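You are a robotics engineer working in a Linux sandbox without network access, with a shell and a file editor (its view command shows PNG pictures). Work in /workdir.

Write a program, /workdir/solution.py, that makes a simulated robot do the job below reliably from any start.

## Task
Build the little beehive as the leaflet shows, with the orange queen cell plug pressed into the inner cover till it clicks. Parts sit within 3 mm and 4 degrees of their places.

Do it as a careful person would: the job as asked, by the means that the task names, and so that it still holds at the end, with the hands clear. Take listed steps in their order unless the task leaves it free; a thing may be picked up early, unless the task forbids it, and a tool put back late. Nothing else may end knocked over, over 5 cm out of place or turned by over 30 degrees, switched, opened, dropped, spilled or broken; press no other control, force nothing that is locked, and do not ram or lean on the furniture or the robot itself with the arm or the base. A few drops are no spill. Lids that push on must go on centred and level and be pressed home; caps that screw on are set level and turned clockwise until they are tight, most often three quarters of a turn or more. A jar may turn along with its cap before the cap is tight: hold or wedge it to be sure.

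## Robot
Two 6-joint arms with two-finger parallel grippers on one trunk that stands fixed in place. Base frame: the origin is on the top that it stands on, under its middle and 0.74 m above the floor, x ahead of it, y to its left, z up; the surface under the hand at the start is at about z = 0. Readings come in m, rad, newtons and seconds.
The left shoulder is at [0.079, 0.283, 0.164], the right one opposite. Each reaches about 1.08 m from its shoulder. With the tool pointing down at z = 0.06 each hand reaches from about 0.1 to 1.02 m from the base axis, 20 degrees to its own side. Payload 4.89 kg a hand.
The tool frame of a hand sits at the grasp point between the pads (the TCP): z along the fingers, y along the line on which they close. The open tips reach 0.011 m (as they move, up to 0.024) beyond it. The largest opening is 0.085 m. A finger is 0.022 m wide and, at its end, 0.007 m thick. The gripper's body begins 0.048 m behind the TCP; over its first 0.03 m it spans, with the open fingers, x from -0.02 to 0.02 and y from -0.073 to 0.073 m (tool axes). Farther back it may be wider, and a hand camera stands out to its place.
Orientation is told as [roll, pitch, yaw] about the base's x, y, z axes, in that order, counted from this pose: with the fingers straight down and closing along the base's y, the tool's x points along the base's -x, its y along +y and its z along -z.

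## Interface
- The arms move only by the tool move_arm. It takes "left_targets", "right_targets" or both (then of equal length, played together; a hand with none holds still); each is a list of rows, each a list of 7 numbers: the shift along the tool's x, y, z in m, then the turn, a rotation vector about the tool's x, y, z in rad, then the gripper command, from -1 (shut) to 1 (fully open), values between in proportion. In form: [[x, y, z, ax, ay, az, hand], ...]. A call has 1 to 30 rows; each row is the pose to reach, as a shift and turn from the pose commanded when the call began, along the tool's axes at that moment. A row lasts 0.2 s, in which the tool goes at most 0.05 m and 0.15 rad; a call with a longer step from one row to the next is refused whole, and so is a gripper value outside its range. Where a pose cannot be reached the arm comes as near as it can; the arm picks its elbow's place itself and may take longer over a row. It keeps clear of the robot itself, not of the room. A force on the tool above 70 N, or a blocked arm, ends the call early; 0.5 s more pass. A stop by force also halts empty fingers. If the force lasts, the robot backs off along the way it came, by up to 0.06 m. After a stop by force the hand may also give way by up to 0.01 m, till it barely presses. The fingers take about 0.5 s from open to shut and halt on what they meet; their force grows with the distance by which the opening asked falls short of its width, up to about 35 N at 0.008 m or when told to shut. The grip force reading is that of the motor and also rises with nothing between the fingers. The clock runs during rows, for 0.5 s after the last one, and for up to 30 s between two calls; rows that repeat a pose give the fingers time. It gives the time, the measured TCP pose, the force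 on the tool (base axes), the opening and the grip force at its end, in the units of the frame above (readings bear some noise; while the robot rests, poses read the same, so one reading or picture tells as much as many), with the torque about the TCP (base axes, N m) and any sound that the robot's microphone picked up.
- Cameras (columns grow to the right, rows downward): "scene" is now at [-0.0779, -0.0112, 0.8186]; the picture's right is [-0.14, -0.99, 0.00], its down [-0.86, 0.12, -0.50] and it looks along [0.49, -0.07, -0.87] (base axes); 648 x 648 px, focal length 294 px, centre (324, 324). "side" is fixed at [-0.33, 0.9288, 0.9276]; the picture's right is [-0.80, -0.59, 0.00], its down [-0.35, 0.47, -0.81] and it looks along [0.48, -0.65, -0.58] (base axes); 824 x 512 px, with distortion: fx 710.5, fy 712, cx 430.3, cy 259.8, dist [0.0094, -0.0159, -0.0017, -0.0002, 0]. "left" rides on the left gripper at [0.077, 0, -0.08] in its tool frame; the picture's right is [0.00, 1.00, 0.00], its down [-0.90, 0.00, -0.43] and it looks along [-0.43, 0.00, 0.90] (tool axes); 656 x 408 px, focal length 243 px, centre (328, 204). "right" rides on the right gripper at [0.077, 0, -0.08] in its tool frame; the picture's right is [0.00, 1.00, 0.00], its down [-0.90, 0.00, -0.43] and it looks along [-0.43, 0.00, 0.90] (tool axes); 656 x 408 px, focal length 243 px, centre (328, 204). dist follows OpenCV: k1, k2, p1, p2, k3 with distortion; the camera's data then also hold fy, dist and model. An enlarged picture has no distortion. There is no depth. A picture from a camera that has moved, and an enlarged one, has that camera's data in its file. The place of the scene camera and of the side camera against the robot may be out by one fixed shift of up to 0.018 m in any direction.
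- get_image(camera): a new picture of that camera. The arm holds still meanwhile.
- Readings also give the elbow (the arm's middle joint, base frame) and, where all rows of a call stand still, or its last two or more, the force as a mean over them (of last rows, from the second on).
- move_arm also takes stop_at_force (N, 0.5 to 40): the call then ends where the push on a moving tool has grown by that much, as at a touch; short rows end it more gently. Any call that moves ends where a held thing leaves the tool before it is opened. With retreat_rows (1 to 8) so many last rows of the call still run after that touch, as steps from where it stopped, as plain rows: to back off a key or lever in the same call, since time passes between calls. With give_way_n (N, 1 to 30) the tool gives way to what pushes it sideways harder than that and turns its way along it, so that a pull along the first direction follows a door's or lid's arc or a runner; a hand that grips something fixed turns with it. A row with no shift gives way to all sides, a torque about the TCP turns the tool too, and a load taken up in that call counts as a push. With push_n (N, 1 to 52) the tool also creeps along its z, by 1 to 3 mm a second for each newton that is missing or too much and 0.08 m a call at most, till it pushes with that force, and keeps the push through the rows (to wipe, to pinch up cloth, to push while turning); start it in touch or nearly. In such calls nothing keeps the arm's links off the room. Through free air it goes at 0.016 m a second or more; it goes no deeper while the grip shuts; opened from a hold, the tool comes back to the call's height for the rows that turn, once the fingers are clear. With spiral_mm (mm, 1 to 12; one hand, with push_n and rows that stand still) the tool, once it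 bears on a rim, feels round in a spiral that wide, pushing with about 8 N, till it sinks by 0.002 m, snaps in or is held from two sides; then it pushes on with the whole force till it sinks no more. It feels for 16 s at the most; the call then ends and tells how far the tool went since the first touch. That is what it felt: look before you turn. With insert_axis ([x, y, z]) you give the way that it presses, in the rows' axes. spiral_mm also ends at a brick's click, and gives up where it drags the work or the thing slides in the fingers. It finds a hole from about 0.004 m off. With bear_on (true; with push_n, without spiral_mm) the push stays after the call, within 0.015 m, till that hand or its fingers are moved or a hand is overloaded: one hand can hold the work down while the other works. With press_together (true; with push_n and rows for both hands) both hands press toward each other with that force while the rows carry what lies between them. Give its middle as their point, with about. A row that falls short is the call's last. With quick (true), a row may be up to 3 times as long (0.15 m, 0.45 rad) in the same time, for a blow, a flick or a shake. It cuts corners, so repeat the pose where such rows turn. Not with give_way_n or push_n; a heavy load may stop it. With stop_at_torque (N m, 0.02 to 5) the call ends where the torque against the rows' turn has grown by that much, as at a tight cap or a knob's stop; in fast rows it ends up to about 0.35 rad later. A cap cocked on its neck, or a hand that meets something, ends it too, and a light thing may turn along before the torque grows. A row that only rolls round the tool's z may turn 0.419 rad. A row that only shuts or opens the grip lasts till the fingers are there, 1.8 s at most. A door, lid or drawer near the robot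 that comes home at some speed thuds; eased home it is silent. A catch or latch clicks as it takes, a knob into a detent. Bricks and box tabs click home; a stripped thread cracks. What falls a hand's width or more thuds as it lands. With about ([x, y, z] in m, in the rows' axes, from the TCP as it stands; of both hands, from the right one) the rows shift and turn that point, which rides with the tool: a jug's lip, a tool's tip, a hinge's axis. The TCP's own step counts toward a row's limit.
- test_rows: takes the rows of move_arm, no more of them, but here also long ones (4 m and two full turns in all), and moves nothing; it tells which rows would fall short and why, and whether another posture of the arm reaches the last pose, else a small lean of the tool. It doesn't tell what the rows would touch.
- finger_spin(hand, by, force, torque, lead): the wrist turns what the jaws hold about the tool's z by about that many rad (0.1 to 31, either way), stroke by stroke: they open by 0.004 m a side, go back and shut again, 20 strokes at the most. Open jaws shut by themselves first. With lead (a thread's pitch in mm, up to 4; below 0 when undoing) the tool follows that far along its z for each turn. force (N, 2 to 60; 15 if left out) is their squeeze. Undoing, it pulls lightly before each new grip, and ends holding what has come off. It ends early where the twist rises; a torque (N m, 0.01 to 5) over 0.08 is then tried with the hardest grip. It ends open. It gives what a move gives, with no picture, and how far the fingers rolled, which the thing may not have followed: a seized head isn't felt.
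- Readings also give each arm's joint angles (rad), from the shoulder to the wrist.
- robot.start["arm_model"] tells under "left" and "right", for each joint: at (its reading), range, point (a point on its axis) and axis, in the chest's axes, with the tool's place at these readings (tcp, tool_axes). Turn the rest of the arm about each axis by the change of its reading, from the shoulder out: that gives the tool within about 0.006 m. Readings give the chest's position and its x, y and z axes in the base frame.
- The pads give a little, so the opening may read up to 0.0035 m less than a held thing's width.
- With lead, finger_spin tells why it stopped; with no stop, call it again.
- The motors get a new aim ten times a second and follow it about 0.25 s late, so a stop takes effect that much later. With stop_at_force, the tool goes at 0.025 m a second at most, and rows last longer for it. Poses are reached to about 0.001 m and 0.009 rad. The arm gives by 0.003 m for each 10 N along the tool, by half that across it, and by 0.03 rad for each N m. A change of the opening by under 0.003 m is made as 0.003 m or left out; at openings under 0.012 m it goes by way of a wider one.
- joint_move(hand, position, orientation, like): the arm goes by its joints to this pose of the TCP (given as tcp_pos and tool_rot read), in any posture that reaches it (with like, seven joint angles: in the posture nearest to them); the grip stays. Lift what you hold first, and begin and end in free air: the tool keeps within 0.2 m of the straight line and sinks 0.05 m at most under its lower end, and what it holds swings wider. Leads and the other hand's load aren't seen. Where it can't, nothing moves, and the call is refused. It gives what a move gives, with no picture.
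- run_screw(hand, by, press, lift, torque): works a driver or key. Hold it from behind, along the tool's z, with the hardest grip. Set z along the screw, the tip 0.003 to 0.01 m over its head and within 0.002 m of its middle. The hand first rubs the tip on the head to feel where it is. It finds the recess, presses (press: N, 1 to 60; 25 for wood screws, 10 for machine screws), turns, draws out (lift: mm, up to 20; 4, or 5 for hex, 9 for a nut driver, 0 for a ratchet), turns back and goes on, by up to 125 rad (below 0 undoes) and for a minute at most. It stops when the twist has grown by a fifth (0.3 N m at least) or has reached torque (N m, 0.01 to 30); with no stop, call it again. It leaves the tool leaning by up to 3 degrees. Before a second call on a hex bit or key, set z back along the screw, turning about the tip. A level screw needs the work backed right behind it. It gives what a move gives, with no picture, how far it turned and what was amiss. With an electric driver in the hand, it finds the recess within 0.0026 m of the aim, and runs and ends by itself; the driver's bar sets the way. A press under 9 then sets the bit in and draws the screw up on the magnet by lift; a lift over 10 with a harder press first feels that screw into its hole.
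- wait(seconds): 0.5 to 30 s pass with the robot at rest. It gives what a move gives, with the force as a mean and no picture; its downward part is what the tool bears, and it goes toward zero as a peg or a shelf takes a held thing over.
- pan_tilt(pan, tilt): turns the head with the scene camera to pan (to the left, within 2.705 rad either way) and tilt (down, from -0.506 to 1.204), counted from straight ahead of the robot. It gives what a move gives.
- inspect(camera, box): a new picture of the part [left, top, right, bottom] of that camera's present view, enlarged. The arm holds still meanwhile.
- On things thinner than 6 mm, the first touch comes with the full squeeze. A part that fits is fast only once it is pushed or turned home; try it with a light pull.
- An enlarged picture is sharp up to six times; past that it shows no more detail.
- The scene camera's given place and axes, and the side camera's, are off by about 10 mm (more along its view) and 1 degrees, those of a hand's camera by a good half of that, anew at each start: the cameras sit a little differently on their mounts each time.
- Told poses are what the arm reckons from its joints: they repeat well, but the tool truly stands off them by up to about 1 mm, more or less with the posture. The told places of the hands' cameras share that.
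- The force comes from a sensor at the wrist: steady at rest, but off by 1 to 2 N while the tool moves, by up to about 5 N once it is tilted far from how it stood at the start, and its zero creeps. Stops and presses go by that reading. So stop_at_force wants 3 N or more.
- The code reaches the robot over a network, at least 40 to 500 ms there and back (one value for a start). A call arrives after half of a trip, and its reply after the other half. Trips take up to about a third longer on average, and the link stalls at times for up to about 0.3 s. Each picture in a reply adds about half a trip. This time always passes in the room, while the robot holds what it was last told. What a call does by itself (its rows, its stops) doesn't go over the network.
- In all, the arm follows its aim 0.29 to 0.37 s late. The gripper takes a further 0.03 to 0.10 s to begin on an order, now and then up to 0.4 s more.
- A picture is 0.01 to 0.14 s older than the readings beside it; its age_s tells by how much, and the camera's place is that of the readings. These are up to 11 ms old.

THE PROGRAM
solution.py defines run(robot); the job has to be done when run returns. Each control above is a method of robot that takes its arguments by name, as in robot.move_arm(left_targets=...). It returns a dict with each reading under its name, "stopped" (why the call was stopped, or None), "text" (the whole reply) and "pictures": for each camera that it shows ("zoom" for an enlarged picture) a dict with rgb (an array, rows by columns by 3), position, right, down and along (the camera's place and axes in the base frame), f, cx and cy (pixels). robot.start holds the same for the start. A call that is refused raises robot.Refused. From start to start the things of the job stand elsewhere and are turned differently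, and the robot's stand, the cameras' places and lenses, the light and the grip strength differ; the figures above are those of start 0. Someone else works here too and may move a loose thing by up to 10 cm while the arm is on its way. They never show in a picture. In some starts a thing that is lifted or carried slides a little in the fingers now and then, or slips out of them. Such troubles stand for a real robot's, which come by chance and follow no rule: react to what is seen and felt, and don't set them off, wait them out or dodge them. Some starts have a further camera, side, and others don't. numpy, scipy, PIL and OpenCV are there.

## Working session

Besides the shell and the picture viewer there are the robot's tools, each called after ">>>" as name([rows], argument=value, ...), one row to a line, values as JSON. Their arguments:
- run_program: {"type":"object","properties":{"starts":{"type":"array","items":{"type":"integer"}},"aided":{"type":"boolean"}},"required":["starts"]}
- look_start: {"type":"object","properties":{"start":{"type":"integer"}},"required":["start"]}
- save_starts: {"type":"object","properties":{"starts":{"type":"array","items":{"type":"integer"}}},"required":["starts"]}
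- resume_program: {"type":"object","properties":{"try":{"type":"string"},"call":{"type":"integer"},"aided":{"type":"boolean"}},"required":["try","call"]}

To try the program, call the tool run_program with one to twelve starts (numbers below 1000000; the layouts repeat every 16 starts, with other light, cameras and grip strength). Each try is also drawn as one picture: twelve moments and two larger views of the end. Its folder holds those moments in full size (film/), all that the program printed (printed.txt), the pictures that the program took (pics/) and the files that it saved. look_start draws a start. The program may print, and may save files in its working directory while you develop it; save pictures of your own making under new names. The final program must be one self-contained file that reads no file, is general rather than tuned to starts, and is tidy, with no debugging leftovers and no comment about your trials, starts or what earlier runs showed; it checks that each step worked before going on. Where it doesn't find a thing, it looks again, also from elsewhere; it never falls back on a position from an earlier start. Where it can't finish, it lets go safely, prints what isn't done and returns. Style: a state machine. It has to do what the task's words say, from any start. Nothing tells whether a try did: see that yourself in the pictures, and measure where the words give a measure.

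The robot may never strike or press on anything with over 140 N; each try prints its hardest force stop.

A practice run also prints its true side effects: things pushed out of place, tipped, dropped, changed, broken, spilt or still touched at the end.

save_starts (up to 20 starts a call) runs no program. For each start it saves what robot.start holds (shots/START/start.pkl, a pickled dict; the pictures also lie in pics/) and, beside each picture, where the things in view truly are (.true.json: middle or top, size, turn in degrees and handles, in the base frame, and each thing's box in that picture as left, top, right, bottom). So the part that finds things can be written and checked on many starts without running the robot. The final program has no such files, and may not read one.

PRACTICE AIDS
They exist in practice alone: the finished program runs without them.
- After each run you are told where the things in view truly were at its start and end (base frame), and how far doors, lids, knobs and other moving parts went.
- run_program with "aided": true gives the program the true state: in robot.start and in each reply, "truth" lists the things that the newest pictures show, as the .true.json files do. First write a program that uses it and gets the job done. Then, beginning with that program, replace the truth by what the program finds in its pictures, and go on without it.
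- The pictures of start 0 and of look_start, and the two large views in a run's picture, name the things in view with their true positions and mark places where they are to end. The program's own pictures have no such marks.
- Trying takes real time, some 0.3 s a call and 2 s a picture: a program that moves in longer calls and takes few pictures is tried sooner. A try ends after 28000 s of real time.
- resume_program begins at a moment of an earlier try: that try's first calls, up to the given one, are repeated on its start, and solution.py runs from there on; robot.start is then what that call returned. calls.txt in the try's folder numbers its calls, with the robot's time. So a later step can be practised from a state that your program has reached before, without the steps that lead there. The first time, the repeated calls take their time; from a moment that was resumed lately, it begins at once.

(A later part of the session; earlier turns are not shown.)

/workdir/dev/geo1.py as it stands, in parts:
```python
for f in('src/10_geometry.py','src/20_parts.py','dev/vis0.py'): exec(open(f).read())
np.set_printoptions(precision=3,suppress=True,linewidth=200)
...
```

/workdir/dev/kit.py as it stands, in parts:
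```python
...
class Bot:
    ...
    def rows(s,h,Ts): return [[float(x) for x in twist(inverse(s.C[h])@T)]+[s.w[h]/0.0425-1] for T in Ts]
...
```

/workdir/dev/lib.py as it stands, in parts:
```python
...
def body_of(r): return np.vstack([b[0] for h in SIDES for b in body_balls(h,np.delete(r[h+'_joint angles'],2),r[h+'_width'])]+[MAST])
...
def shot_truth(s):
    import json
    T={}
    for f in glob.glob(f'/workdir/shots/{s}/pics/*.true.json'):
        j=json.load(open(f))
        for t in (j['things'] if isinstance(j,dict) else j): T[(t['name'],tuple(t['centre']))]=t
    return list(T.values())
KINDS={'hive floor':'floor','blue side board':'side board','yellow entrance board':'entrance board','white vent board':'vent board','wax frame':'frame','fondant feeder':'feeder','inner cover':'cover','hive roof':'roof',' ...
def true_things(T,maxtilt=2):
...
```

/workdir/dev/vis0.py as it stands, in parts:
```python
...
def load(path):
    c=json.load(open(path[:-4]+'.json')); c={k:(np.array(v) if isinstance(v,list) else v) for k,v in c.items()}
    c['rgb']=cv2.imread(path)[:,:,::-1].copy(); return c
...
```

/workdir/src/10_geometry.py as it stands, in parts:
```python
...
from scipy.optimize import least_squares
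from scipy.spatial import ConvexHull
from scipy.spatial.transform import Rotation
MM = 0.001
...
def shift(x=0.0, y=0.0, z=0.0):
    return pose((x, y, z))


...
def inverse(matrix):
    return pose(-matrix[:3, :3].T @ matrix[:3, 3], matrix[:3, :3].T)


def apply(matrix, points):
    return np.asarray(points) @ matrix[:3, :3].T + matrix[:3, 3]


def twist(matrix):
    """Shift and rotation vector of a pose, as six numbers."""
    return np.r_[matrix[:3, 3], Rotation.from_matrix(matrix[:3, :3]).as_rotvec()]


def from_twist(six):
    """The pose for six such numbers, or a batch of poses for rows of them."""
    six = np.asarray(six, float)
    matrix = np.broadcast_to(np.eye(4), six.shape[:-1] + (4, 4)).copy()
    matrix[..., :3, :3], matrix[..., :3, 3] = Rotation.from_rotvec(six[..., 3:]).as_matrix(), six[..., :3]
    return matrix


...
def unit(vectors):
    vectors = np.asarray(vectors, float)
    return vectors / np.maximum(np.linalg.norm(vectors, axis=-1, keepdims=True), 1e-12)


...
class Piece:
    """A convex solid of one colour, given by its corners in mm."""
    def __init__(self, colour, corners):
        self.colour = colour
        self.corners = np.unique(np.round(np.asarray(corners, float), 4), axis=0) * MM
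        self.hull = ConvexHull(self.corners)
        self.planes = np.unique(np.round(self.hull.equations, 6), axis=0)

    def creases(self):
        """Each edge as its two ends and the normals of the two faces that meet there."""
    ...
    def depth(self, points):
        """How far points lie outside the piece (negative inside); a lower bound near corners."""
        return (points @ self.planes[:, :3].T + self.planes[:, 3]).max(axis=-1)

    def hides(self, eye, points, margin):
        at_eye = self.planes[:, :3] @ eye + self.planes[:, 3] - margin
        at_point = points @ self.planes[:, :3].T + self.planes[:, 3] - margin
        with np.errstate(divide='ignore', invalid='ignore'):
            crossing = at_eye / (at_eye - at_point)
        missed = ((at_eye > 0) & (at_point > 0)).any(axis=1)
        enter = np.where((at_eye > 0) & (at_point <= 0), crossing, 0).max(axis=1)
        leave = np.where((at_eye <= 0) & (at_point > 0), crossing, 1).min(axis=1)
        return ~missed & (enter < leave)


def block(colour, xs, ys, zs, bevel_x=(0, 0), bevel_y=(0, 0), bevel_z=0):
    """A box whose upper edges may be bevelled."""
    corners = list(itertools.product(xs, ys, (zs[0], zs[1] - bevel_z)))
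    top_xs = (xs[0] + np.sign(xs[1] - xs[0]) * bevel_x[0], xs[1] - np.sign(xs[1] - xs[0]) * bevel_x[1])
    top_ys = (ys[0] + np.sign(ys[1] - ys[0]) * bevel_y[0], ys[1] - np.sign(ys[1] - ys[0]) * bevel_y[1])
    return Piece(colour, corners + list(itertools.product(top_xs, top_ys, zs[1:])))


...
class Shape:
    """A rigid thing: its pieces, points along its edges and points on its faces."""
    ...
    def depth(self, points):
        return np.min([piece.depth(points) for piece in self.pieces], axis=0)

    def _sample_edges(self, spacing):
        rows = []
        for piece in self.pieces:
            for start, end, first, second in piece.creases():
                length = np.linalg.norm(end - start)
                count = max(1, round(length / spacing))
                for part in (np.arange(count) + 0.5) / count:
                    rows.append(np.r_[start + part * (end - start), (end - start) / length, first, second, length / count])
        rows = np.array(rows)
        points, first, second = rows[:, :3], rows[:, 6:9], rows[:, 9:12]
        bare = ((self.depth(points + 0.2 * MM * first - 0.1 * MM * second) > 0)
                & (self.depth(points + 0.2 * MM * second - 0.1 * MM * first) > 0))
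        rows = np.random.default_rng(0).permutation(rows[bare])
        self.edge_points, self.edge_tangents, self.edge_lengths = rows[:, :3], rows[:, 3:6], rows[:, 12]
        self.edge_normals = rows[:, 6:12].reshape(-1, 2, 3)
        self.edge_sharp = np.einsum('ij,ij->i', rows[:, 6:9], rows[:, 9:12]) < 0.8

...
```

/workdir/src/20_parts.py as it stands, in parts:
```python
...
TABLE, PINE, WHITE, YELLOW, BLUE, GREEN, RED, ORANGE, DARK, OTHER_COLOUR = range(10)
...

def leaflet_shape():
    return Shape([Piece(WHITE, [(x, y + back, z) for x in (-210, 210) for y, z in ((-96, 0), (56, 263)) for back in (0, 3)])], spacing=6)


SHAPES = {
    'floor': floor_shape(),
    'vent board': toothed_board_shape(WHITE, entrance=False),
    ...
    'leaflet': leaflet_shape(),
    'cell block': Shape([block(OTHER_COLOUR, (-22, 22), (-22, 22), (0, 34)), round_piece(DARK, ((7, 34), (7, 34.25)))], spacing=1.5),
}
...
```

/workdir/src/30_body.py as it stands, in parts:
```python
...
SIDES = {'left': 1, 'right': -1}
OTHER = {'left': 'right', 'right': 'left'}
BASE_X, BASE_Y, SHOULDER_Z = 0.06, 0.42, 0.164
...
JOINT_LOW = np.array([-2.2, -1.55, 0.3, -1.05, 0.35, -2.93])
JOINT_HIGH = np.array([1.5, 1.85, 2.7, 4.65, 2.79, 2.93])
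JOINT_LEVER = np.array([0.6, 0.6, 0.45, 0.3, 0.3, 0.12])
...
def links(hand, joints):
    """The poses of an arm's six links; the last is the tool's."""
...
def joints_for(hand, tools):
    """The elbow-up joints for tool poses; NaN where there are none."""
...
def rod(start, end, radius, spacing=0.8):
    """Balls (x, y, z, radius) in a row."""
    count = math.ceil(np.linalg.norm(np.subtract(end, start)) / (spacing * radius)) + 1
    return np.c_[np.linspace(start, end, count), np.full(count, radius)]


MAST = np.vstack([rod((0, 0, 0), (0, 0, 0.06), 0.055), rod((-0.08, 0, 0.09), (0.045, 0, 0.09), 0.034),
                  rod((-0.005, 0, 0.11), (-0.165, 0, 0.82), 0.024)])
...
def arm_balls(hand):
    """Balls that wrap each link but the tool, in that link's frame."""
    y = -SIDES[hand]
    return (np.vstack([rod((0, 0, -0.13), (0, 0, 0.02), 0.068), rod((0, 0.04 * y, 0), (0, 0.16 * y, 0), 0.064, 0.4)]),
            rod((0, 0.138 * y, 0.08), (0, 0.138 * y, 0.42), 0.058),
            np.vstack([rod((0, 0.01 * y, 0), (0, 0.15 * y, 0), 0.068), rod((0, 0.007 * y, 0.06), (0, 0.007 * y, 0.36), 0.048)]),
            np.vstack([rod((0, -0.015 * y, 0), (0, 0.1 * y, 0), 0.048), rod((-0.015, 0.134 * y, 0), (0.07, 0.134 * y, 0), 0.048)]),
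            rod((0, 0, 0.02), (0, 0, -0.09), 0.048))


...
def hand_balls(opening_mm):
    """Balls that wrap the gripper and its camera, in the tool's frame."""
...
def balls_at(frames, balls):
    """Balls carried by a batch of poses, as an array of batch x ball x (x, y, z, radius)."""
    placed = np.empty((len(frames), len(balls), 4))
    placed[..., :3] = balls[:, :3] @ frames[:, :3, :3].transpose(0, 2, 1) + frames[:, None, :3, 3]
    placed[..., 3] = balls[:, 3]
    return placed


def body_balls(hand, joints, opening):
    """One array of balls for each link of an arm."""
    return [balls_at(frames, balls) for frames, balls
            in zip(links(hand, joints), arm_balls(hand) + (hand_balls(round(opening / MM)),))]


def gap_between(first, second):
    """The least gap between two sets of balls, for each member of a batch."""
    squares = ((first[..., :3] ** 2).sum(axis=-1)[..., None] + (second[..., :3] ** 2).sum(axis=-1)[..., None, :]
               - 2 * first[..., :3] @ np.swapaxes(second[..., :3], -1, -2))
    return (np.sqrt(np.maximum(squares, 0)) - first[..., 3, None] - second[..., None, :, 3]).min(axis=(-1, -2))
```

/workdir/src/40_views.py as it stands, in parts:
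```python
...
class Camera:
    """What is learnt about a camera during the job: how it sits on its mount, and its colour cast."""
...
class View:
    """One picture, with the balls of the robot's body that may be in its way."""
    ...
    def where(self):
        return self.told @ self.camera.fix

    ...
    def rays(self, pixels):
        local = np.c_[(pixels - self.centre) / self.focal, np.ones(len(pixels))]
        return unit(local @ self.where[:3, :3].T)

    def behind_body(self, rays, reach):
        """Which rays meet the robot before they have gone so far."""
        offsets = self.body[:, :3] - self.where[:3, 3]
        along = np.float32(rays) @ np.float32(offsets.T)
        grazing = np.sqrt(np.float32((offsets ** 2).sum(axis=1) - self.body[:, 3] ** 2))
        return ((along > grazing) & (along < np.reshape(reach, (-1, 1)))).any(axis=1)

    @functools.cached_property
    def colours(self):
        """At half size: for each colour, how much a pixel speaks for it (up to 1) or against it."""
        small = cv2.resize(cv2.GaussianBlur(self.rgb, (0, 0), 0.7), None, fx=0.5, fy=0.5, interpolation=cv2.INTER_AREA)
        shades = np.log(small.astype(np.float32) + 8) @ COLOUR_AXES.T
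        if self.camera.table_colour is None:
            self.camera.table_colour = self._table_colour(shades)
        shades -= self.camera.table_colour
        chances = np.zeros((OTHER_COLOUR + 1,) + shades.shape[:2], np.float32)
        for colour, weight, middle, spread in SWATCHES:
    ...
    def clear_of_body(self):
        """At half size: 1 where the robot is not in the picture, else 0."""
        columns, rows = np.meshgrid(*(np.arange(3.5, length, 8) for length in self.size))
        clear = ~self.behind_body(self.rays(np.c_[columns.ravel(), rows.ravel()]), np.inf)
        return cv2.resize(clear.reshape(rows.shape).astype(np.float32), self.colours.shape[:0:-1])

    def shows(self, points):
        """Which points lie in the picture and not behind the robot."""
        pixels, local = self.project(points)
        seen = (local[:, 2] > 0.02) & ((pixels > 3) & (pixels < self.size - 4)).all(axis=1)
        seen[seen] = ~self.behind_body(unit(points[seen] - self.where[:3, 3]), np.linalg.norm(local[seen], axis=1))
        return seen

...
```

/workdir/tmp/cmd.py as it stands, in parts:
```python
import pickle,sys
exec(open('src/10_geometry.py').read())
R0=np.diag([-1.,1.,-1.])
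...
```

View /workdir/tmp/a.png

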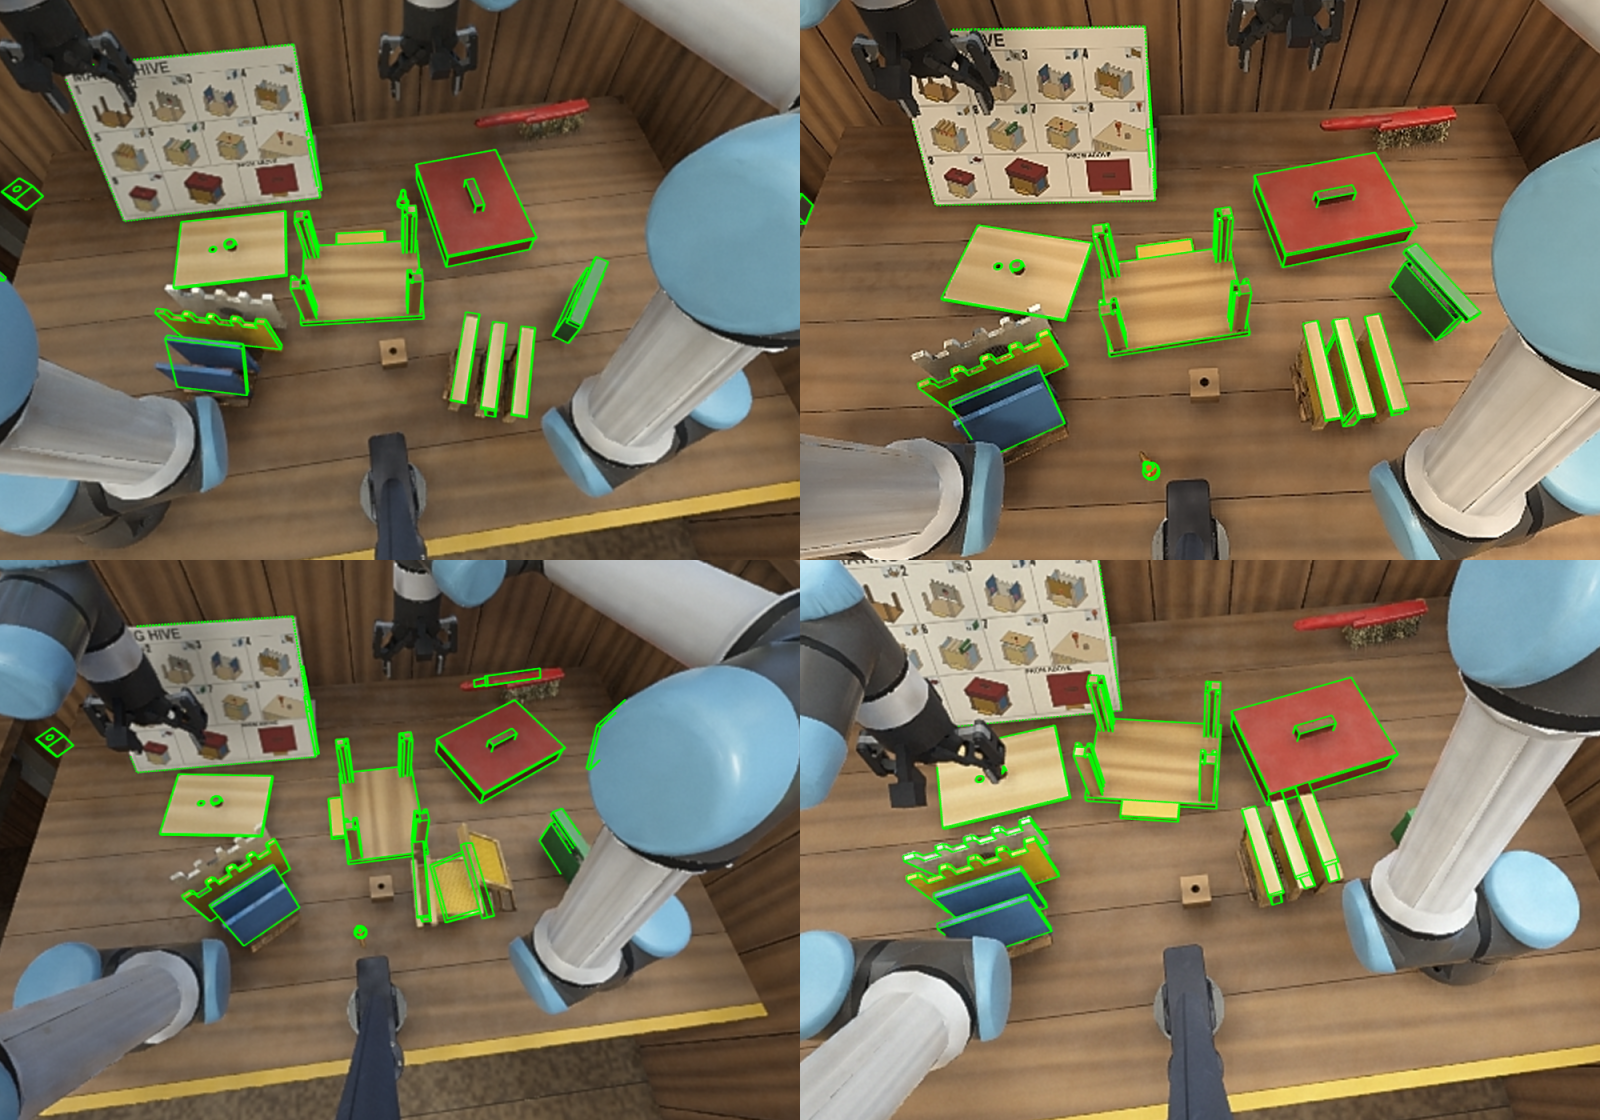

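```bash
cd /workdir; sed -n 1,45p dev/probe1.py; python3 - <<'E'
import pickle
L=pickle.load(open('runs/009_start0/log.pkl','rb'))
seen=set()
for n,kw,r in L:
    k=(n,str(r.get('stopped'))[:60],str(r.get('heard')),'out of reach' in r.get('text',''))
    if k not in seen:
        seen.add(k); print(k, r.get('stopped'), [l[:230] for l in r.get('text','').split('\n') if 'reach' in l or 'heard' in l][:2], {a:b for a,b in kw.items() if 'targets' not in a})
E
```

```text
def main(robot):
    b=Bot(robot); rng=np.random.default_rng(1)
    rest=np.array([0.1,-0.4,1.6,1.2,math.pi/2,0])
    for h in SIDES: b.joints(h,rest)
    # self collision probes: straight rows toward the own base, toward the mast, toward the other hand
    def probe(h,T0,d,n=30):
        Ts=[T0]+[shift(*(d*i))@T0 for i in range(1,n)]
        try: r=robot.test_rows(**{h+'_targets':b.rows(h,Ts)})
        except robot.Refused as e: print('REF',e); return
        robot.log[-1][2]['probe']=(h,np.array(Ts),{k:b.q(k) for k in SIDES},dict(b.w))
        return r
    b.look('scene')
    r=probe('right',tool([0.38,-0.29,0.11]),np.array([-0.006,0,0])); print({k:v for k,v in r.items() if k not in('truth','probe')})
    for w in(0.085,0.035):
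        b.grip('right',w)
        for k in range(22):
            pan=rng.uniform(-0.3,0.8); base=shift(0.06,-0.42)@turn(z=pan)
            T=base@tool([0.36,0.134+rng.uniform(-0.12,0.05)*(k%2),rng.uniform(0.03,0.3)],rng.uniform(-2.5,2.5),rng.uniform(0,0.7)*(k%3>0),rng.uniform(-0.4,0.4)*(k%2))
            probe('right',T,base[:3,0]*-0.009)
    for k in range(10):
        a=rng.uniform(-1.2,0.3); d=np.array([math.cos(a),math.sin(a),0])
        probe('right',tool(d*0.3+[0,0,rng.uniform(0.03,0.3)],rng.uniform(-1,2.5)),-d*0.009)
    for k in range(6):
        TL=tool([0.42,0.03,0.33],rng.uniform(-2.5,2.5)*(k>0),0,0); TL=shift(0.42,0.03,0.33)@turn(x=-rng.uniform(0.5,1.1))@shift(-0.42,-0.03,-0.33)@TL
        if b.go('left',TL,0.012) is None: continue
        for j in range(6):
            TR=shift(0.42,0.03,0.33)@turn(x=rng.uniform(0.4,1.1))@tool([0,0,0.22],rng.uniform(-2.5,2.5))
            probe('right',TR,TR[:3,2]*0.007)
    b.joints('left',rest); b.joints('right',rest)
    # housing contact
    b.look('scene')
    for h,name in(('right','wax frame'),('right','fondant feeder'),('left','blue side board')):
        for lift in(-0.9,-0.45,0.0,0.4):
            q=np.array([0.3,lift,1.2-lift*0.7,0,math.pi/2,0]); q[3]=q[1]+q[2]
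            b.joints(h,q); t=b.find(name,[0.06,SIDES[h]*0.42,0])
            if t is None: continue
            c0=np.array(t['centre']); hit=False
            while q[0]>-0.6 and not hit:
                ball=body_balls(h,q,0.08)[0][0][4:]; M=shift(*c0)@turn(z=t['yaw']*DEG); loc=np.abs(apply(inverse(M),ball[:,:3]))-np.array(t['size'])/2
                far=np.linalg.norm(np.maximum(loc,0),axis=1).min()
                q[0]-=max(0.01,(far-0.095)/0.2); r=b.joints(h,q); t2=b.find(name,c0)
                hit='leant' in r['text'] or np.abs(np.array(t2['centre'])-c0).max()>0.0011 or r['stopped']
            print(h,name,b.q(h)[:2],hit,round(far,4),t['centre'],t['yaw'],t2['centre'],t2['tilt'],'leant' in r['text'])
            q[0]=0.3; b.joints(h,q)
        b.joints(h,rest)
('start', 'None', 'None', False) None [] {}
('move_arm', 'None', 'None', False) None [] {}
('inspect', 'None', 'None', False) None [] {'camera': 'scene', 'box': [228, 248, 362, 382]}
('wait', 'None', 'None', False) None [] {'seconds': 0.5}
('move_arm', 'None', 'None', True) None ['right hand out of reach, approached as far as the arm can: row 6 (row 6: the arm would meet the other arm; short by 0.018 m and 0.122 rad)'] {}
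('move_arm', 'stopped in row 3 (left hand): the force on the tool changed ', 'None', False) stopped in row 3 (left hand): the force on the tool changed by as much as was asked; the commanded pose now lies on the row's line, as far along as the tool got [] {'stop_at_force': 6}
('move_arm', 'stopped in row 4 (left hand): the force on the tool changed ', 'None', False) stopped in row 4 (left hand): the force on the tool changed by as much as was asked; the commanded pose now lies on the row's line, as far along as the tool got [] {'stop_at_force': 6}
('move_arm', 'stopped in row 15 (left hand): the force on the tool changed', 'None', False) stopped in row 15 (left hand): the force on the tool changed by as much as was asked; the commanded pose now lies on the row's line, as far along as the tool got [] {'stop_at_force': 6}
('move_arm', 'stopped in row 3 (right hand): the force on the tool changed', 'None', False) stopped in row 3 (right hand): the force on the tool changed by as much as was asked; the commanded pose now lies on the row's line, as far along as the tool got [] {'stop_at_force': 6}
('move_arm', 'stopped in row 15 (right hand): the force on the tool change', 'None', False) stopped in row 15 (right hand): the force on the tool changed by as much as was asked; the commanded pose now lies on the row's line, as far along as the tool got [] {'stop_at_force': 6}
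('move_arm', 'stopped in row 13 (right hand): the force on the tool change', 'None', False) stopped in row 13 (right hand): the force on the tool changed by as much as was asked; the commanded pose now lies on the row's line, as far along as the tool got [] {'stop_at_force': 6}
('move_arm', 'stopped in row 6 (right hand): the force on the tool changed', 'None', False) stopped in row 6 (right hand): the force on the tool changed by as much as was asked; the commanded pose now lies on the row's line, as far along as the tool got [] {'stop_at_force': 6}
('move_arm', 'stopped in row 8 (right hand): the held thing left the tool;', 'None', False) stopped in row 8 (right hand): the held thing left the tool; the commanded pose is now the measured one [] {}
('move_arm', 'stopped in row 2 (left hand): the force on the tool changed ', 'None', False) stopped in row 2 (left hand): the force on the tool changed by as much as was asked; the commanded pose now lies on the row's line, as far along as the tool got [] {'stop_at_force': 6}
('move_arm', 'stopped in row 5 (right hand): the force on the tool changed', 'snap', False) stopped in row 5 (right hand): the force on the tool changed by as much as was asked; the commanded pose now lies on the row's line, as far along as the tool got ['heard: snap'] {'stop_at_force': 5}
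('move_arm', 'stopped in row 8 (right hand): the force on the tool changed', 'None', False) stopped in row 8 (right hand): the force on the tool changed by as much as was asked; the commanded pose now lies on the row's line, as far along as the tool got [] {'stop_at_force': 15}
('move_arm', 'stopped in row 12 (right hand): the force on the tool change', 'None', False) stopped in row 12 (right hand): the force on the tool changed by as much as was asked; the commanded pose now lies on the row's line, as far along as the tool got [] {'stop_at_force': 22}
```

```bash
cd /workdir; python3 - <<'E'
s=open('src/10_geometry.py').read()
s=s.replace("from scipy.spatial import ConvexHull","from scipy.sparse.csgraph import dijkstra\nfrom scipy.spatial import ConvexHull")
s=s.replace('''        self.planes = np.unique(np.round(self.hull.equations, 6), axis=0)
''','''        self.planes = np.unique(np.round(self.hull.equations, 6), axis=0)
        self.low, self.high = self.corners.min(axis=0), self.corners.max(axis=0)
''')
s=s.replace('''    def hides(self, eye, points, margin):
        at_eye''','''    def distance(self, points):
        """Like depth, but exact for a plain box."""
        beyond = np.maximum(self.low - points, points - self.high)
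        to_box = np.linalg.norm(np.maximum(beyond, 0), axis=-1) + np.minimum(beyond.max(axis=-1), 0)
        return to_box if len(self.corners) == 8 and np.abs(self.planes[:, :3]).sum() < 6.01 else np.maximum(to_box, self.depth(points))

    def hides(self, eye, points, margin):
        at_eye''')
s=s.replace('''    def _sample_edges(''','''    def gaps(self, points, radii, near=0.05):
        """How far balls stay from the shape; a lower bound for those that are not near it."""
        gaps = self.box.distance(points) - radii
        close = gaps < near
        if close.any():
            gaps[close] = np.min([piece.distance(points[close]) for piece in self.pieces], axis=0) - radii[close]
        return gaps

    def _sample_edges(''')
s=s.replace('''def from_twist(six):''','''def between(start, end, stride, swing=0.13):
    """Poses in even steps on the straight way from one pose to another, without the first."""
    six = twist(inverse(start) @ end)
    count = max(1, math.ceil(np.linalg.norm(six[:3]) / stride), math.ceil(np.linalg.norm(six[3:]) / swing))
    return start @ from_twist(np.arange(1, count + 1)[:, None] / count * six)


def from_twist(six):''')
open('src/10_geometry.py','w').write(s)
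s=open('src/20_parts.py').read()
a=s.index("def leaflet_shape"); b=s.index("SHAPES = {")
s=s[:a]+'''def leaflet_shape():
    return Shape([Piece(WHITE, [(x, y + back, z) for x in (-210, 210) for y, z in ((-96, 0), (56, 263)) for back in (0, 3)]),
                  Piece(OTHER_COLOUR, [(x, y, z) for x in (-205, 205) for y, z in ((-92, 0), (96, 0), (20, 193))])], spacing=6)


'''+s[b:]
s=s.replace("    'cell block': Shape(","    'board rack': Shape([block(OTHER_COLOUR, (-55, 55), (-86, 86), (0, 26))], spacing=20),\n    'frame rack': Shape([block(OTHER_COLOUR, (-66, 66), (-45, 45), (0, 22))], spacing=20),\n    'cell block': Shape(")
open('src/20_parts.py','w').write(s)
s=open('src/30_body.py').read()
s=s.replace("rod((0, 0.138 * y, 0.08), (0, 0.138 * y, 0.42), 0.058)","rod((0, 0.138 * y, 0), (0, 0.138 * y, 0.42), 0.058)")
open('src/30_body.py','w').write(s)
E
cat > src/50_room.py <<'E'


# ---------------------------------------------------------------- free space, and routes through it

LINK_PADDING = (0.0, 0.027, 0.014, 0.012, 0.01, 0.0)
BACK_WALL, RAIL_TOP, OVER_ALL_PARTS = 0.82, 0.45, 0.17


def solid_balls(hand, joints, opening):
    """The balls of each link, grown to what the link really pushes aside."""
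    return [balls + (0, 0, 0, padding) for balls, padding in zip(body_balls(hand, joints, opening), LINK_PADDING)]


def whole_arm(hand, joints, opening):
    return np.concatenate(solid_balls(hand, joints, opening), axis=1).reshape(-1, 4)


def surface_balls(shape, where):
    """Balls without a radius that stand for the surface of a shape."""
    corners = np.vstack([piece.corners[::1 + len(piece.corners) // 16] for piece in shape.pieces])
    points = np.vstack([corners, shape.edge_points[:80], shape.face_points[:50]])
    return np.c_[apply(where, points), np.zeros(len(points))]


class Room:
    """The things on the table and the walls round it."""

    def __init__(self):
        self.things = []
        self.side_walls = (-0.5, 0.5)
        self.least_pan = dict.fromkeys(SIDES, JOINT_LOW[0])

    def all_but(self, *left_out):
        return [thing for thing in self.things if thing not in left_out]

    def gap(self, balls, skip=(), table=True):
        """For each member of a batch of balls: the least gap to the table and the things on it."""
        flat = balls.reshape(-1, 4)
        gaps = flat[:, 2] - flat[:, 3] if table else np.ones(len(flat))
        for thing in self.all_but(*skip):
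            near = np.flatnonzero(np.linalg.norm(flat[:, :3] - thing.middle, axis=1) - flat[:, 3] < thing.shape.radius + 0.05)
            gaps[near] = np.minimum(gaps[near], thing.shape.gaps(apply(inverse(thing.where), flat[near, :3]), flat[near, 3]))
        return gaps.reshape(balls.shape[:-1]).min(axis=-1)

    def _wall_gap(self, balls):
        x, y, z, radius = np.moveaxis(balls, -1, 0)
        sideways = np.minimum(y - self.side_walls[0], self.side_walls[1] - y)
        return (np.minimum(BACK_WALL - x, np.where(x > 0.25, np.maximum(sideways, np.minimum(z - RAIL_TOP, 0.65 - x)), 1)) - radius).min(axis=-1)

    def slack(self, hand, joints, opening, margin, load=None, skip=(), other=None):
        """The room to spare, for a batch of joints: at the upper arm, and anywhere else.

        The hand and its load (balls in the tool's frame) want the margin; `other` is the other arm's balls.
        """
        joints = np.atleast_2d(joints)
        base, upper, fore, wrist, flange, gripper = solid_balls(hand, joints, opening)
        carried = balls_at(links(hand, joints)[-1], np.zeros((0, 4)) if load is None else load)
        front, middle = np.concatenate([gripper, carried], axis=1), np.concatenate([fore, wrist, flange], axis=1)
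        moving = np.concatenate([upper, middle, front], axis=1)
        if other is None:
            other = rod(*[(BASE_X, -SIDES[hand] * BASE_Y, z) for z in (0, SHOULDER_Z)], 0.09)
        padded = np.concatenate([gripper, carried + (0, 0, 0, 0.015)], axis=1)
        gaps = [self.gap(front, skip) - margin, self.gap(middle) - 0.008, self._wall_gap(moving[:, upper.shape[1]:]),
                gap_between(np.concatenate([flange, padded], axis=1), np.concatenate([base, upper], axis=1)) - 0.004,
                gap_between(padded[:, (padded[0, :, 3] != 0.042)], fore) - 0.004,
                gap_between(moving, MAST) - 0.008, gap_between(moving, other) - min(0.02, max(margin, 0.004))]
        return np.c_[np.minimum(self.gap(upper) - 0.002, 0.1 * (joints[:, 0] - self.least_pan[hand])), np.min(gaps, axis=0)]

    def route(self, hand, start, goal, opening, random, load=None, skip=(), other=None):
        """Joint vectors that lead to the goal, over the tops of the parts if possible; None if none is found."""
        def spare(joints):
            return self.slack(hand, joints, opening, 0.02 if load is None else 0.03, load, skip, other)

        ends = np.array([start, goal])
        lacking = np.maximum(0, 0.001 - spare(ends))

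        def free(joints):
            travel = np.abs(joints[:, None] - ends) @ JOINT_LEVER
            allowed = np.c_[np.full(len(joints), lacking[:, 0].max()), np.maximum(0, lacking[:, 1] - 0.1 * travel).max(axis=1)]
            return (spare(joints) + allowed >= 0).all(axis=1)

        def passable(first, second):
            count = 2 + int(np.abs(second - first) @ JOINT_LEVER / 0.02)
            way = np.linspace(first, second, count + 1)[1:-1]
            return all(free(way[k::3]).all() for k in range(min(3, len(way))))

        tools = links(hand, ends)[-1]
        front = np.vstack([hand_balls(round(opening / MM))] + ([] if load is None else [load]))
        rises = np.maximum(0, OVER_ALL_PARTS - (balls_at(tools, front) @ (0, 0, 1, -1)).min(axis=1))
        raised = joints_for(hand, [shift(z=rise + extra) @ tool for extra in (0, 0.06, 0.15) for tool, rise in zip(tools, rises)])
        nodes = np.vstack([ends, raised[np.isfinite(raised).all(axis=1)]])
        closed = set()
        for count, scatter in ((0, 0), (60, 0.3), (120, 0.7)):
            blends = random.random((count, 1))
            extra = start + blends * (goal - start) + random.normal(size=(count, 6)) * scatter * (1, 1, 1, 1, 0.6, 1)
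            extra = np.clip(extra, JOINT_LOW, JOINT_HIGH)
            nodes = np.vstack([nodes, extra[free(extra)]]) if count else nodes
            costs = np.linalg.norm((nodes[:, None] - nodes) * JOINT_LEVER, axis=2) + 0.05
            places = links(hand, nodes)[-1][:, :3, 3]
            for end, rise in enumerate(rises):
                sideways = np.linalg.norm(places[:, :2] - places[end, :2], axis=1)
                costs[end] = costs[:, end] = costs[end] + min(rise / 0.03, 1) * np.minimum(10 * sideways, 0.6)
            verdicts = dict.fromkeys(closed, False)
            for _ in range(70):
                for first, second in closed:
                    costs[first, second] = costs[second, first] = np.inf
                before = dijkstra(costs, indices=1, return_predecessors=True)[1]
                if before[0] < 0:
                    break
                path = [0]
                while path[-1] != 1:
                    path.append(before[path[-1]])
                for leg in itertools.pairwise(path):
                    if leg not in verdicts:
                        verdicts[leg] = passable(*nodes[list(leg)])
                    if not verdicts[leg]:
                        closed.add(leg)
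                        break
                else:
                    return nodes[path[1:]]
        return None

    def sight(self, eyes, points, skip=(), other=None):
        """For each eye: the share of the points that no thing and no ball of `other` hides."""
        shares = []
        for eye in eyes:
            seen = np.ones(len(points), bool)
            for thing in self.all_but(*skip):
                back = inverse(thing.where)
                seen &= ~thing.shape.hides(apply(back, eye), apply(back, points), -0.5 * MM)
            if other is not None:
                seen &= ~meets_balls(eye, unit(points - eye), np.linalg.norm(points - eye, axis=1), other)
            shares.append(seen.mean())
        return np.array(shares)
E
python3 - <<'E'
s=open('/workdir/src/40_views.py').read()
a=s.index("    def behind_body"); b=s.index("    @functools.cached_property\n    def colours")
s=s[:a]+s[b:]
s=s.replace("~self.behind_body(self.rays(np.c_[columns.ravel(), rows.ravel()]), np.inf)","~meets_balls(self.where[:3, 3], self.rays(np.c_[columns.ravel(), rows.ravel()]), np.inf, self.body)")
s=s.replace("        seen[seen] = ~self.behind_body(unit(points[seen] - self.where[:3, 3]), np.linalg.norm(local[seen], axis=1))","        eye = self.where[:3, 3]\n        seen[seen] = ~meets_balls(eye, unit(points[seen] - eye), np.linalg.norm(local[seen], axis=1), self.body)")
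open('/workdir/src/40_views.py','w').write(s)
s=open('/workdir/src/30_body.py').read()
s+='''

def meets_balls(eye, rays, reach, balls):
    """Which rays from the eye meet a ball before they have gone so far."""
    offsets = balls[:, :3] - eye
    along = np.float32(rays) @ np.float32(offsets.T)
    grazing = np.sqrt(np.float32(np.maximum(0, (offsets ** 2).sum(axis=1) - balls[:, 3] ** 2)))
    return ((along > grazing) & (along < np.reshape(reach, (-1, 1)))).any(axis=1)
'''
open('/workdir/src/30_body.py','w').write(s)
E
cat > tmp/t3.py <<'E'
exec(open('dev/lib.py').read())
import re
L=pickle.load(open('runs/008_start3/log.pkl','rb')); room=Room()
for n,kw,r in L:
    if 'probe' not in r: continue
    h,Ts,q,w=r['probe']; txt=r['text']; rows=[(int(a),b) for a,b in re.findall(r'row (\d+): ([^;)]*)',txt)]
    J=joints_for(h,Ts); ok=np.isfinite(J).all(1)
    if not ok.any(): continue
    S=np.full(len(J),np.nan); S[ok]=room.slack(h,J[ok],w[h],0.003,other=whole_arm(OTHER[h],q[OTHER[h]],w[OTHER[h]]))[:,1]
    mine=np.flatnonzero(~(S>0)); k=rows[0][0]-1 if rows else None
    print(w[h],'ctrl first bad',k,rows[0][1][-18:] if rows else '','mine',mine[0] if len(mine) else None,'slack there',np.round(S[max(k-1,0):k+1]*1e3) if rows else np.round(np.nanmin(S)*1e3), '   <<<' if rows and (not len(mine) or mine[0]>k) else '')
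E
python3 tmp/t3.py
```

```text
0.085 ctrl first bad 26 t the robot's body mine 23 slack there [-12. -18.] 
0.085 ctrl first bad 24 t the robot's body mine 17 slack there [nan nan] 
0.085 ctrl first bad 13 t the robot's body mine 12 slack there [ -6. -16.] 
0.085 ctrl first bad 23 t the robot's body mine 22 slack there [ -5. -13.] 
0.085 ctrl first bad 9 t the robot's body mine 7 slack there [-18. -31.] 
0.085 ctrl first bad 23 t the robot's body mine 23 slack there [ 4. -5.] 
0.085 ctrl first bad 27 t the robot's body mine 28 slack there [14.  6.]    <<<
0.085 ctrl first bad 25 t the robot's body mine 0 slack there [ -2. -10.] 
0.085 ctrl first bad 29 t the robot's body mine 27 slack there [-10. -15.] 
0.085 ctrl first bad None  mine 0 slack there -9.0 
0.085 ctrl first bad 19 t the robot's body mine 0 slack there [-27. -40.] 
0.085 ctrl first bad None  mine None slack there 40.0 
0.085 ctrl first bad None  mine 0 slack there -7.0 
0.085 ctrl first bad 27 t the robot's body mine 27 slack there [ 1. -8.] 
0.085 ctrl first bad 23 t the robot's body mine 22 slack there [ -1. -10.] 
0.085 ctrl first bad 24 t the robot's body mine 23 slack there [ -3. -10.] 
0.085 ctrl first bad 18 t the robot's body mine 18 slack there [ 3. -9.] 
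0.085 ctrl first bad None  mine None slack there 20.0 
0.085 ctrl first bad None  mine None slack there 10.0 
0.085 ctrl first bad 24 t the robot's body mine 23 slack there [ -1. -10.] 
0.085 ctrl first bad 25 t the robot's body mine 25 slack there [  0. -10.] 
0.085 ctrl first bad 26 t the robot's body mine 25 slack there [ -3. -10.] 
0.085 ctrl first bad 17 t the robot's body mine 0 slack there [-13. -26.] 
0.035 ctrl first bad None  mine None slack there 4.0 
0.035 ctrl first bad 25 t the robot's body mine 23 slack there [nan nan] 
0.035 ctrl first bad None  mine None slack there 25.0 
0.035 ctrl first bad 23 t the robot's body mine 23 slack there [ 6. -3.] 
0.035 ctrl first bad None  mine None slack there 7.0 
0.035 ctrl first bad 17 t the robot's body mine 16 slack there [ -3. -16.] 
0.035 ctrl first bad None  mine 0 slack there -15.0 
0.035 ctrl first bad None  mine 29 slack there -8.0 
0.035 ctrl first bad 24 t the robot's body mine 21 slack there [nan nan] 
0.035 ctrl first bad 25 t the robot's body mine 24 slack there [ -5. -12.] 
0.035 ctrl first bad 22 t the robot's body mine 22 slack there [ 2. nan] 
0.035 ctrl first bad 22 t the robot's body mine 0 slack there [-61. -60.] 
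0.035 ctrl first bad 28 t the robot's body mine 28 slack there [ 0. -6.] 
0.035 ctrl first bad None  mine None slack there 31.0 
0.035 ctrl first bad None  mine 0 slack there -47.0 
0.035 ctrl first bad 12 t the robot's body mine 0 slack there [nan nan] 
0.035 ctrl first bad 26 t the robot's body mine 0 slack there [ -4. -12.] 
0.035 ctrl first bad None  mine 18 slack there 24.0 
0.035 ctrl first bad 21 t the robot's body mine 0 slack there [nan nan] 
0.035 ctrl first bad None  mine None slack there 10.0 
0.035 ctrl first bad 22 t the robot's body mine 18 slack there [nan nan] 
0.035 ctrl first bad 14 t the robot's body mine 13 slack there [ -2. -15.] 
0.035 ctrl first bad 26 t the robot's body mine 20 slack there [-40. -45.] 
0.035 ctrl first bad 27 t the robot's body mine 25 slack there [-13. -21.] 
0.035 ctrl first bad 0 t the robot's body mine 0 slack there [-17.] 
0.035 ctrl first bad None  mine 23 slack there -12.0 
0.035 ctrl first bad None  mine None slack there 2.0 
0.035 ctrl first bad 24 t the robot's body mine 22 slack there [-15. -23.] 
0.035 ctrl first bad None  mine None slack there 3.0 
0.035 ctrl first bad None  mine None slack there 6.0 
0.035 ctrl first bad 29 t the robot's body mine 26 slack there [-17. -22.] 
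0.035 ctrl first bad 0 t the robot's body mine 0 slack there [nan] 
0.035 ctrl first bad None  mine 26 slack there -4.0 
0.035 ctrl first bad None  mine 26 slack there -2.0 
0.035 ctrl first bad None  mine 23 slack there -16.0 
0.035 ctrl first bad None  mine 25 slack there -13.0 
0.035 ctrl first bad None  mine 24 slack there -14.0 
0.035 ctrl first bad None  mine 25 slack there -15.0 
0.035 ctrl first bad None  mine 17 slack there -13.0 
0.035 ctrl first bad None  mine 25 slack there -11.0 
0.035 ctrl first bad None  mine 24 slack there -14.0 
0.035 ctrl first bad None  mine 24 slack there -14.0 
0.035 ctrl first bad None  mine 15 slack there -29.0 
0.035 ctrl first bad None  mine 23 slack there -32.0 
0.035 ctrl first bad None  mine 20 slack there -18.0 
0.035 ctrl first bad None  mine 22 slack there -16.0 
0.035 ctrl first bad None  mine 18 slack there -22.0 
0.035 ctrl first bad None  mine 20 slack there -16.0 
0.035 ctrl first bad None  mine 26 slack there -11.0 
0.035 ctrl first bad None  mine 22 slack there -9.0 
0.035 ctrl first bad None  mine 25 slack there -9.0 
0.035 ctrl first bad None  mine 16 slack there -29.0 
0.035 ctrl first bad None  mine 24 slack there -28.0 
0.035 ctrl first bad None  mine 24 slack there -11.0 
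0.035 ctrl first bad None  mine 24 slack there -11.0 
0.035 ctrl first bad None  mine 24 slack there -11.0 
0.035 ctrl first bad None  mine 26 slack there -14.0 
0.035 ctrl first bad None  mine 24 slack there -15.0 
0.035 ctrl first bad None  mine 25 slack there -17.0 
0.035 ctrl first bad None  mine 25 slack there -13.0 
0.035 ctrl first bad None  mine 26 slack there -12.0 
0.035 ctrl first bad None  mine 26 slack there -8.0 
0.035 ctrl first bad None  mine 24 slack there -10.0 
0.035 ctrl first bad None  mine 24 slack there -15.0 
0.035 ctrl first bad None  mine 24 slack there -15.0 
0.035 ctrl first bad None  mine 25 slack there -15.0 
0.035 ctrl first bad None  mine 25 slack there -11.0 
0.035 ctrl first bad None  mine 26 slack there -14.0 
```

```bash
cd /workdir; cat > tmp/t4.py <<'E'
exec(open('dev/lib.py').read())
import pickle
CD={(d[0],d[1]):d[2] for d in pickle.load(open('tmp/coldata.pkl','rb'))}; B=np.array([[1,0,0],[0,1,1],[0,-1,1]]); errs=[]
for s in range(16):
    room=Room(); room.things=true_things(shot_truth(s),15); d=pickle.load(open(f'shots/{s}/start.pkl','rb')); out=[]
    for h in SIDES:
        for lift in(-0.4,0.3):
            P=np.arange(0.8,-1.2,-0.02); Q=np.tile([0,lift,1.6,1.2,1.57,0],(len(P),1)); Q[:,0]=P
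            g=room.gap(solid_balls(h,Q,0.08)[1]); k=np.flatnonzero(g<0); out.append(P[k[0]] if len(k) else -9)
    T=shot_truth(s); pl=[t['centre'][:2] for t in T if 'plug' in t['name']]; cb=[t['centre'][:2] for t in T if 'block' in t['name']]
    print(s,np.round(out,2),[d[h+'_joint angles'][0] for h in SIDES],len(room.things),'plug',pl,'block',cb, {t['name'] for t in T}-set(KINDS))
for (s,n),c in CD.items():
    d=pickle.load(open(f'shots/{s}/start.pkl','rb')); cam=Camera(n); View(cam,d['pictures'][n],body_of(d)).colours; errs.append(cam.table_colour-B@c)
print(np.mean(errs,0),np.std(errs,0)*100,np.abs(errs).max(0))
E
python3 tmp/t4.py
```

```text
0 [-0.5  -0.5  -0.22 -0.22] [-0.14, 0.3] 13 plug [[0.559, -0.102]] block [[0.226, -0.03]] set()
1 [-1.18 -1.18 -9.   -9.  ] [-0.705, 0.74] 13 plug [[0.111, 0.175]] block [[0.226, 0.17]] {'frame rack', 'board rack'}
2 [-0.56 -0.56 -0.06 -0.06] [-0.244, 0.307] 12 plug [[0.223, 0.108]] block [] {'board rack'}
3 [-0.18 -0.18 -0.1  -0.1 ] [-0.108, 0.225] 12 plug [[0.251, 0.038]] block [] {'frame rack', 'hand brush', 'board rack'}
4 [ 0.06  0.06 -9.   -9.  ] [0.141, 0.007] 13 plug [[0.189, 0.083]] block [[0.226, -0.03]] {'hand brush', 'board rack'}
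5 [-0.02 -0.02 -0.18 -0.18] [0.021, 0.251] 12 plug [[0.117, 0.059]] block [] {'hand brush', 'board rack'}
6 [-0.64 -0.64 -0.76 -0.76] [0.099, -0.068] 12 plug [[0.165, -0.252]] block [] {'hand brush', 'board rack'}
7 [-9.   -9.   -0.76 -0.76] [0.159, 0.044] 13 plug [[0.229, -0.209]] block [[0.226, -0.13]] {'frame rack', 'board rack'}
8 [-9.   -9.   -0.92 -0.92] [0.349, -0.279] 12 plug [[0.288, -0.294]] block [] {'frame rack', 'hand brush', 'board rack'}
9 [-0.18 -0.18 -1.18 -1.18] [0.028, 0.302] 10 plug [[0.136, 0.018]] block [[0.226, -0.03]] {'hand brush', 'board rack'}
10 [-9 -9 -9 -9] [0.18, -0.099] 12 plug [[0.192, -0.192]] block [] {'frame rack', 'hand brush'}
11 [-9.   -9.   -1.16 -1.16] [0.393, -0.433] 12 plug [[0.243, -0.321]] block [] {'hand brush', 'board rack'}
12 [-9.   -9.   -0.38 -0.38] [0.335, -0.133] 12 plug [[0.053, -0.199]] block [] {'frame rack', 'hand brush'}
13 [ 0.08  0.08 -0.28 -0.28] [0.113, 0.007] 13 plug [[0.15, -0.301]] block [[0.176, -0.03]] {'hand brush', 'board rack'}
14 [-9 -9 -9 -9] [0.005, 0.29] 13 plug [[0.149, -0.2]] block [[0.226, -0.03]] {'frame rack', 'hand brush'}
15 [-9.   -9.   -0.88 -0.88] [0.126, -0.052] 12 plug [[0.119, -0.201]] block [] {'frame rack', 'hand brush', 'board rack'}
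[ 0.07 -0.    0.  ] [4.1  0.92 0.61] [0.26 0.03 0.02]
```

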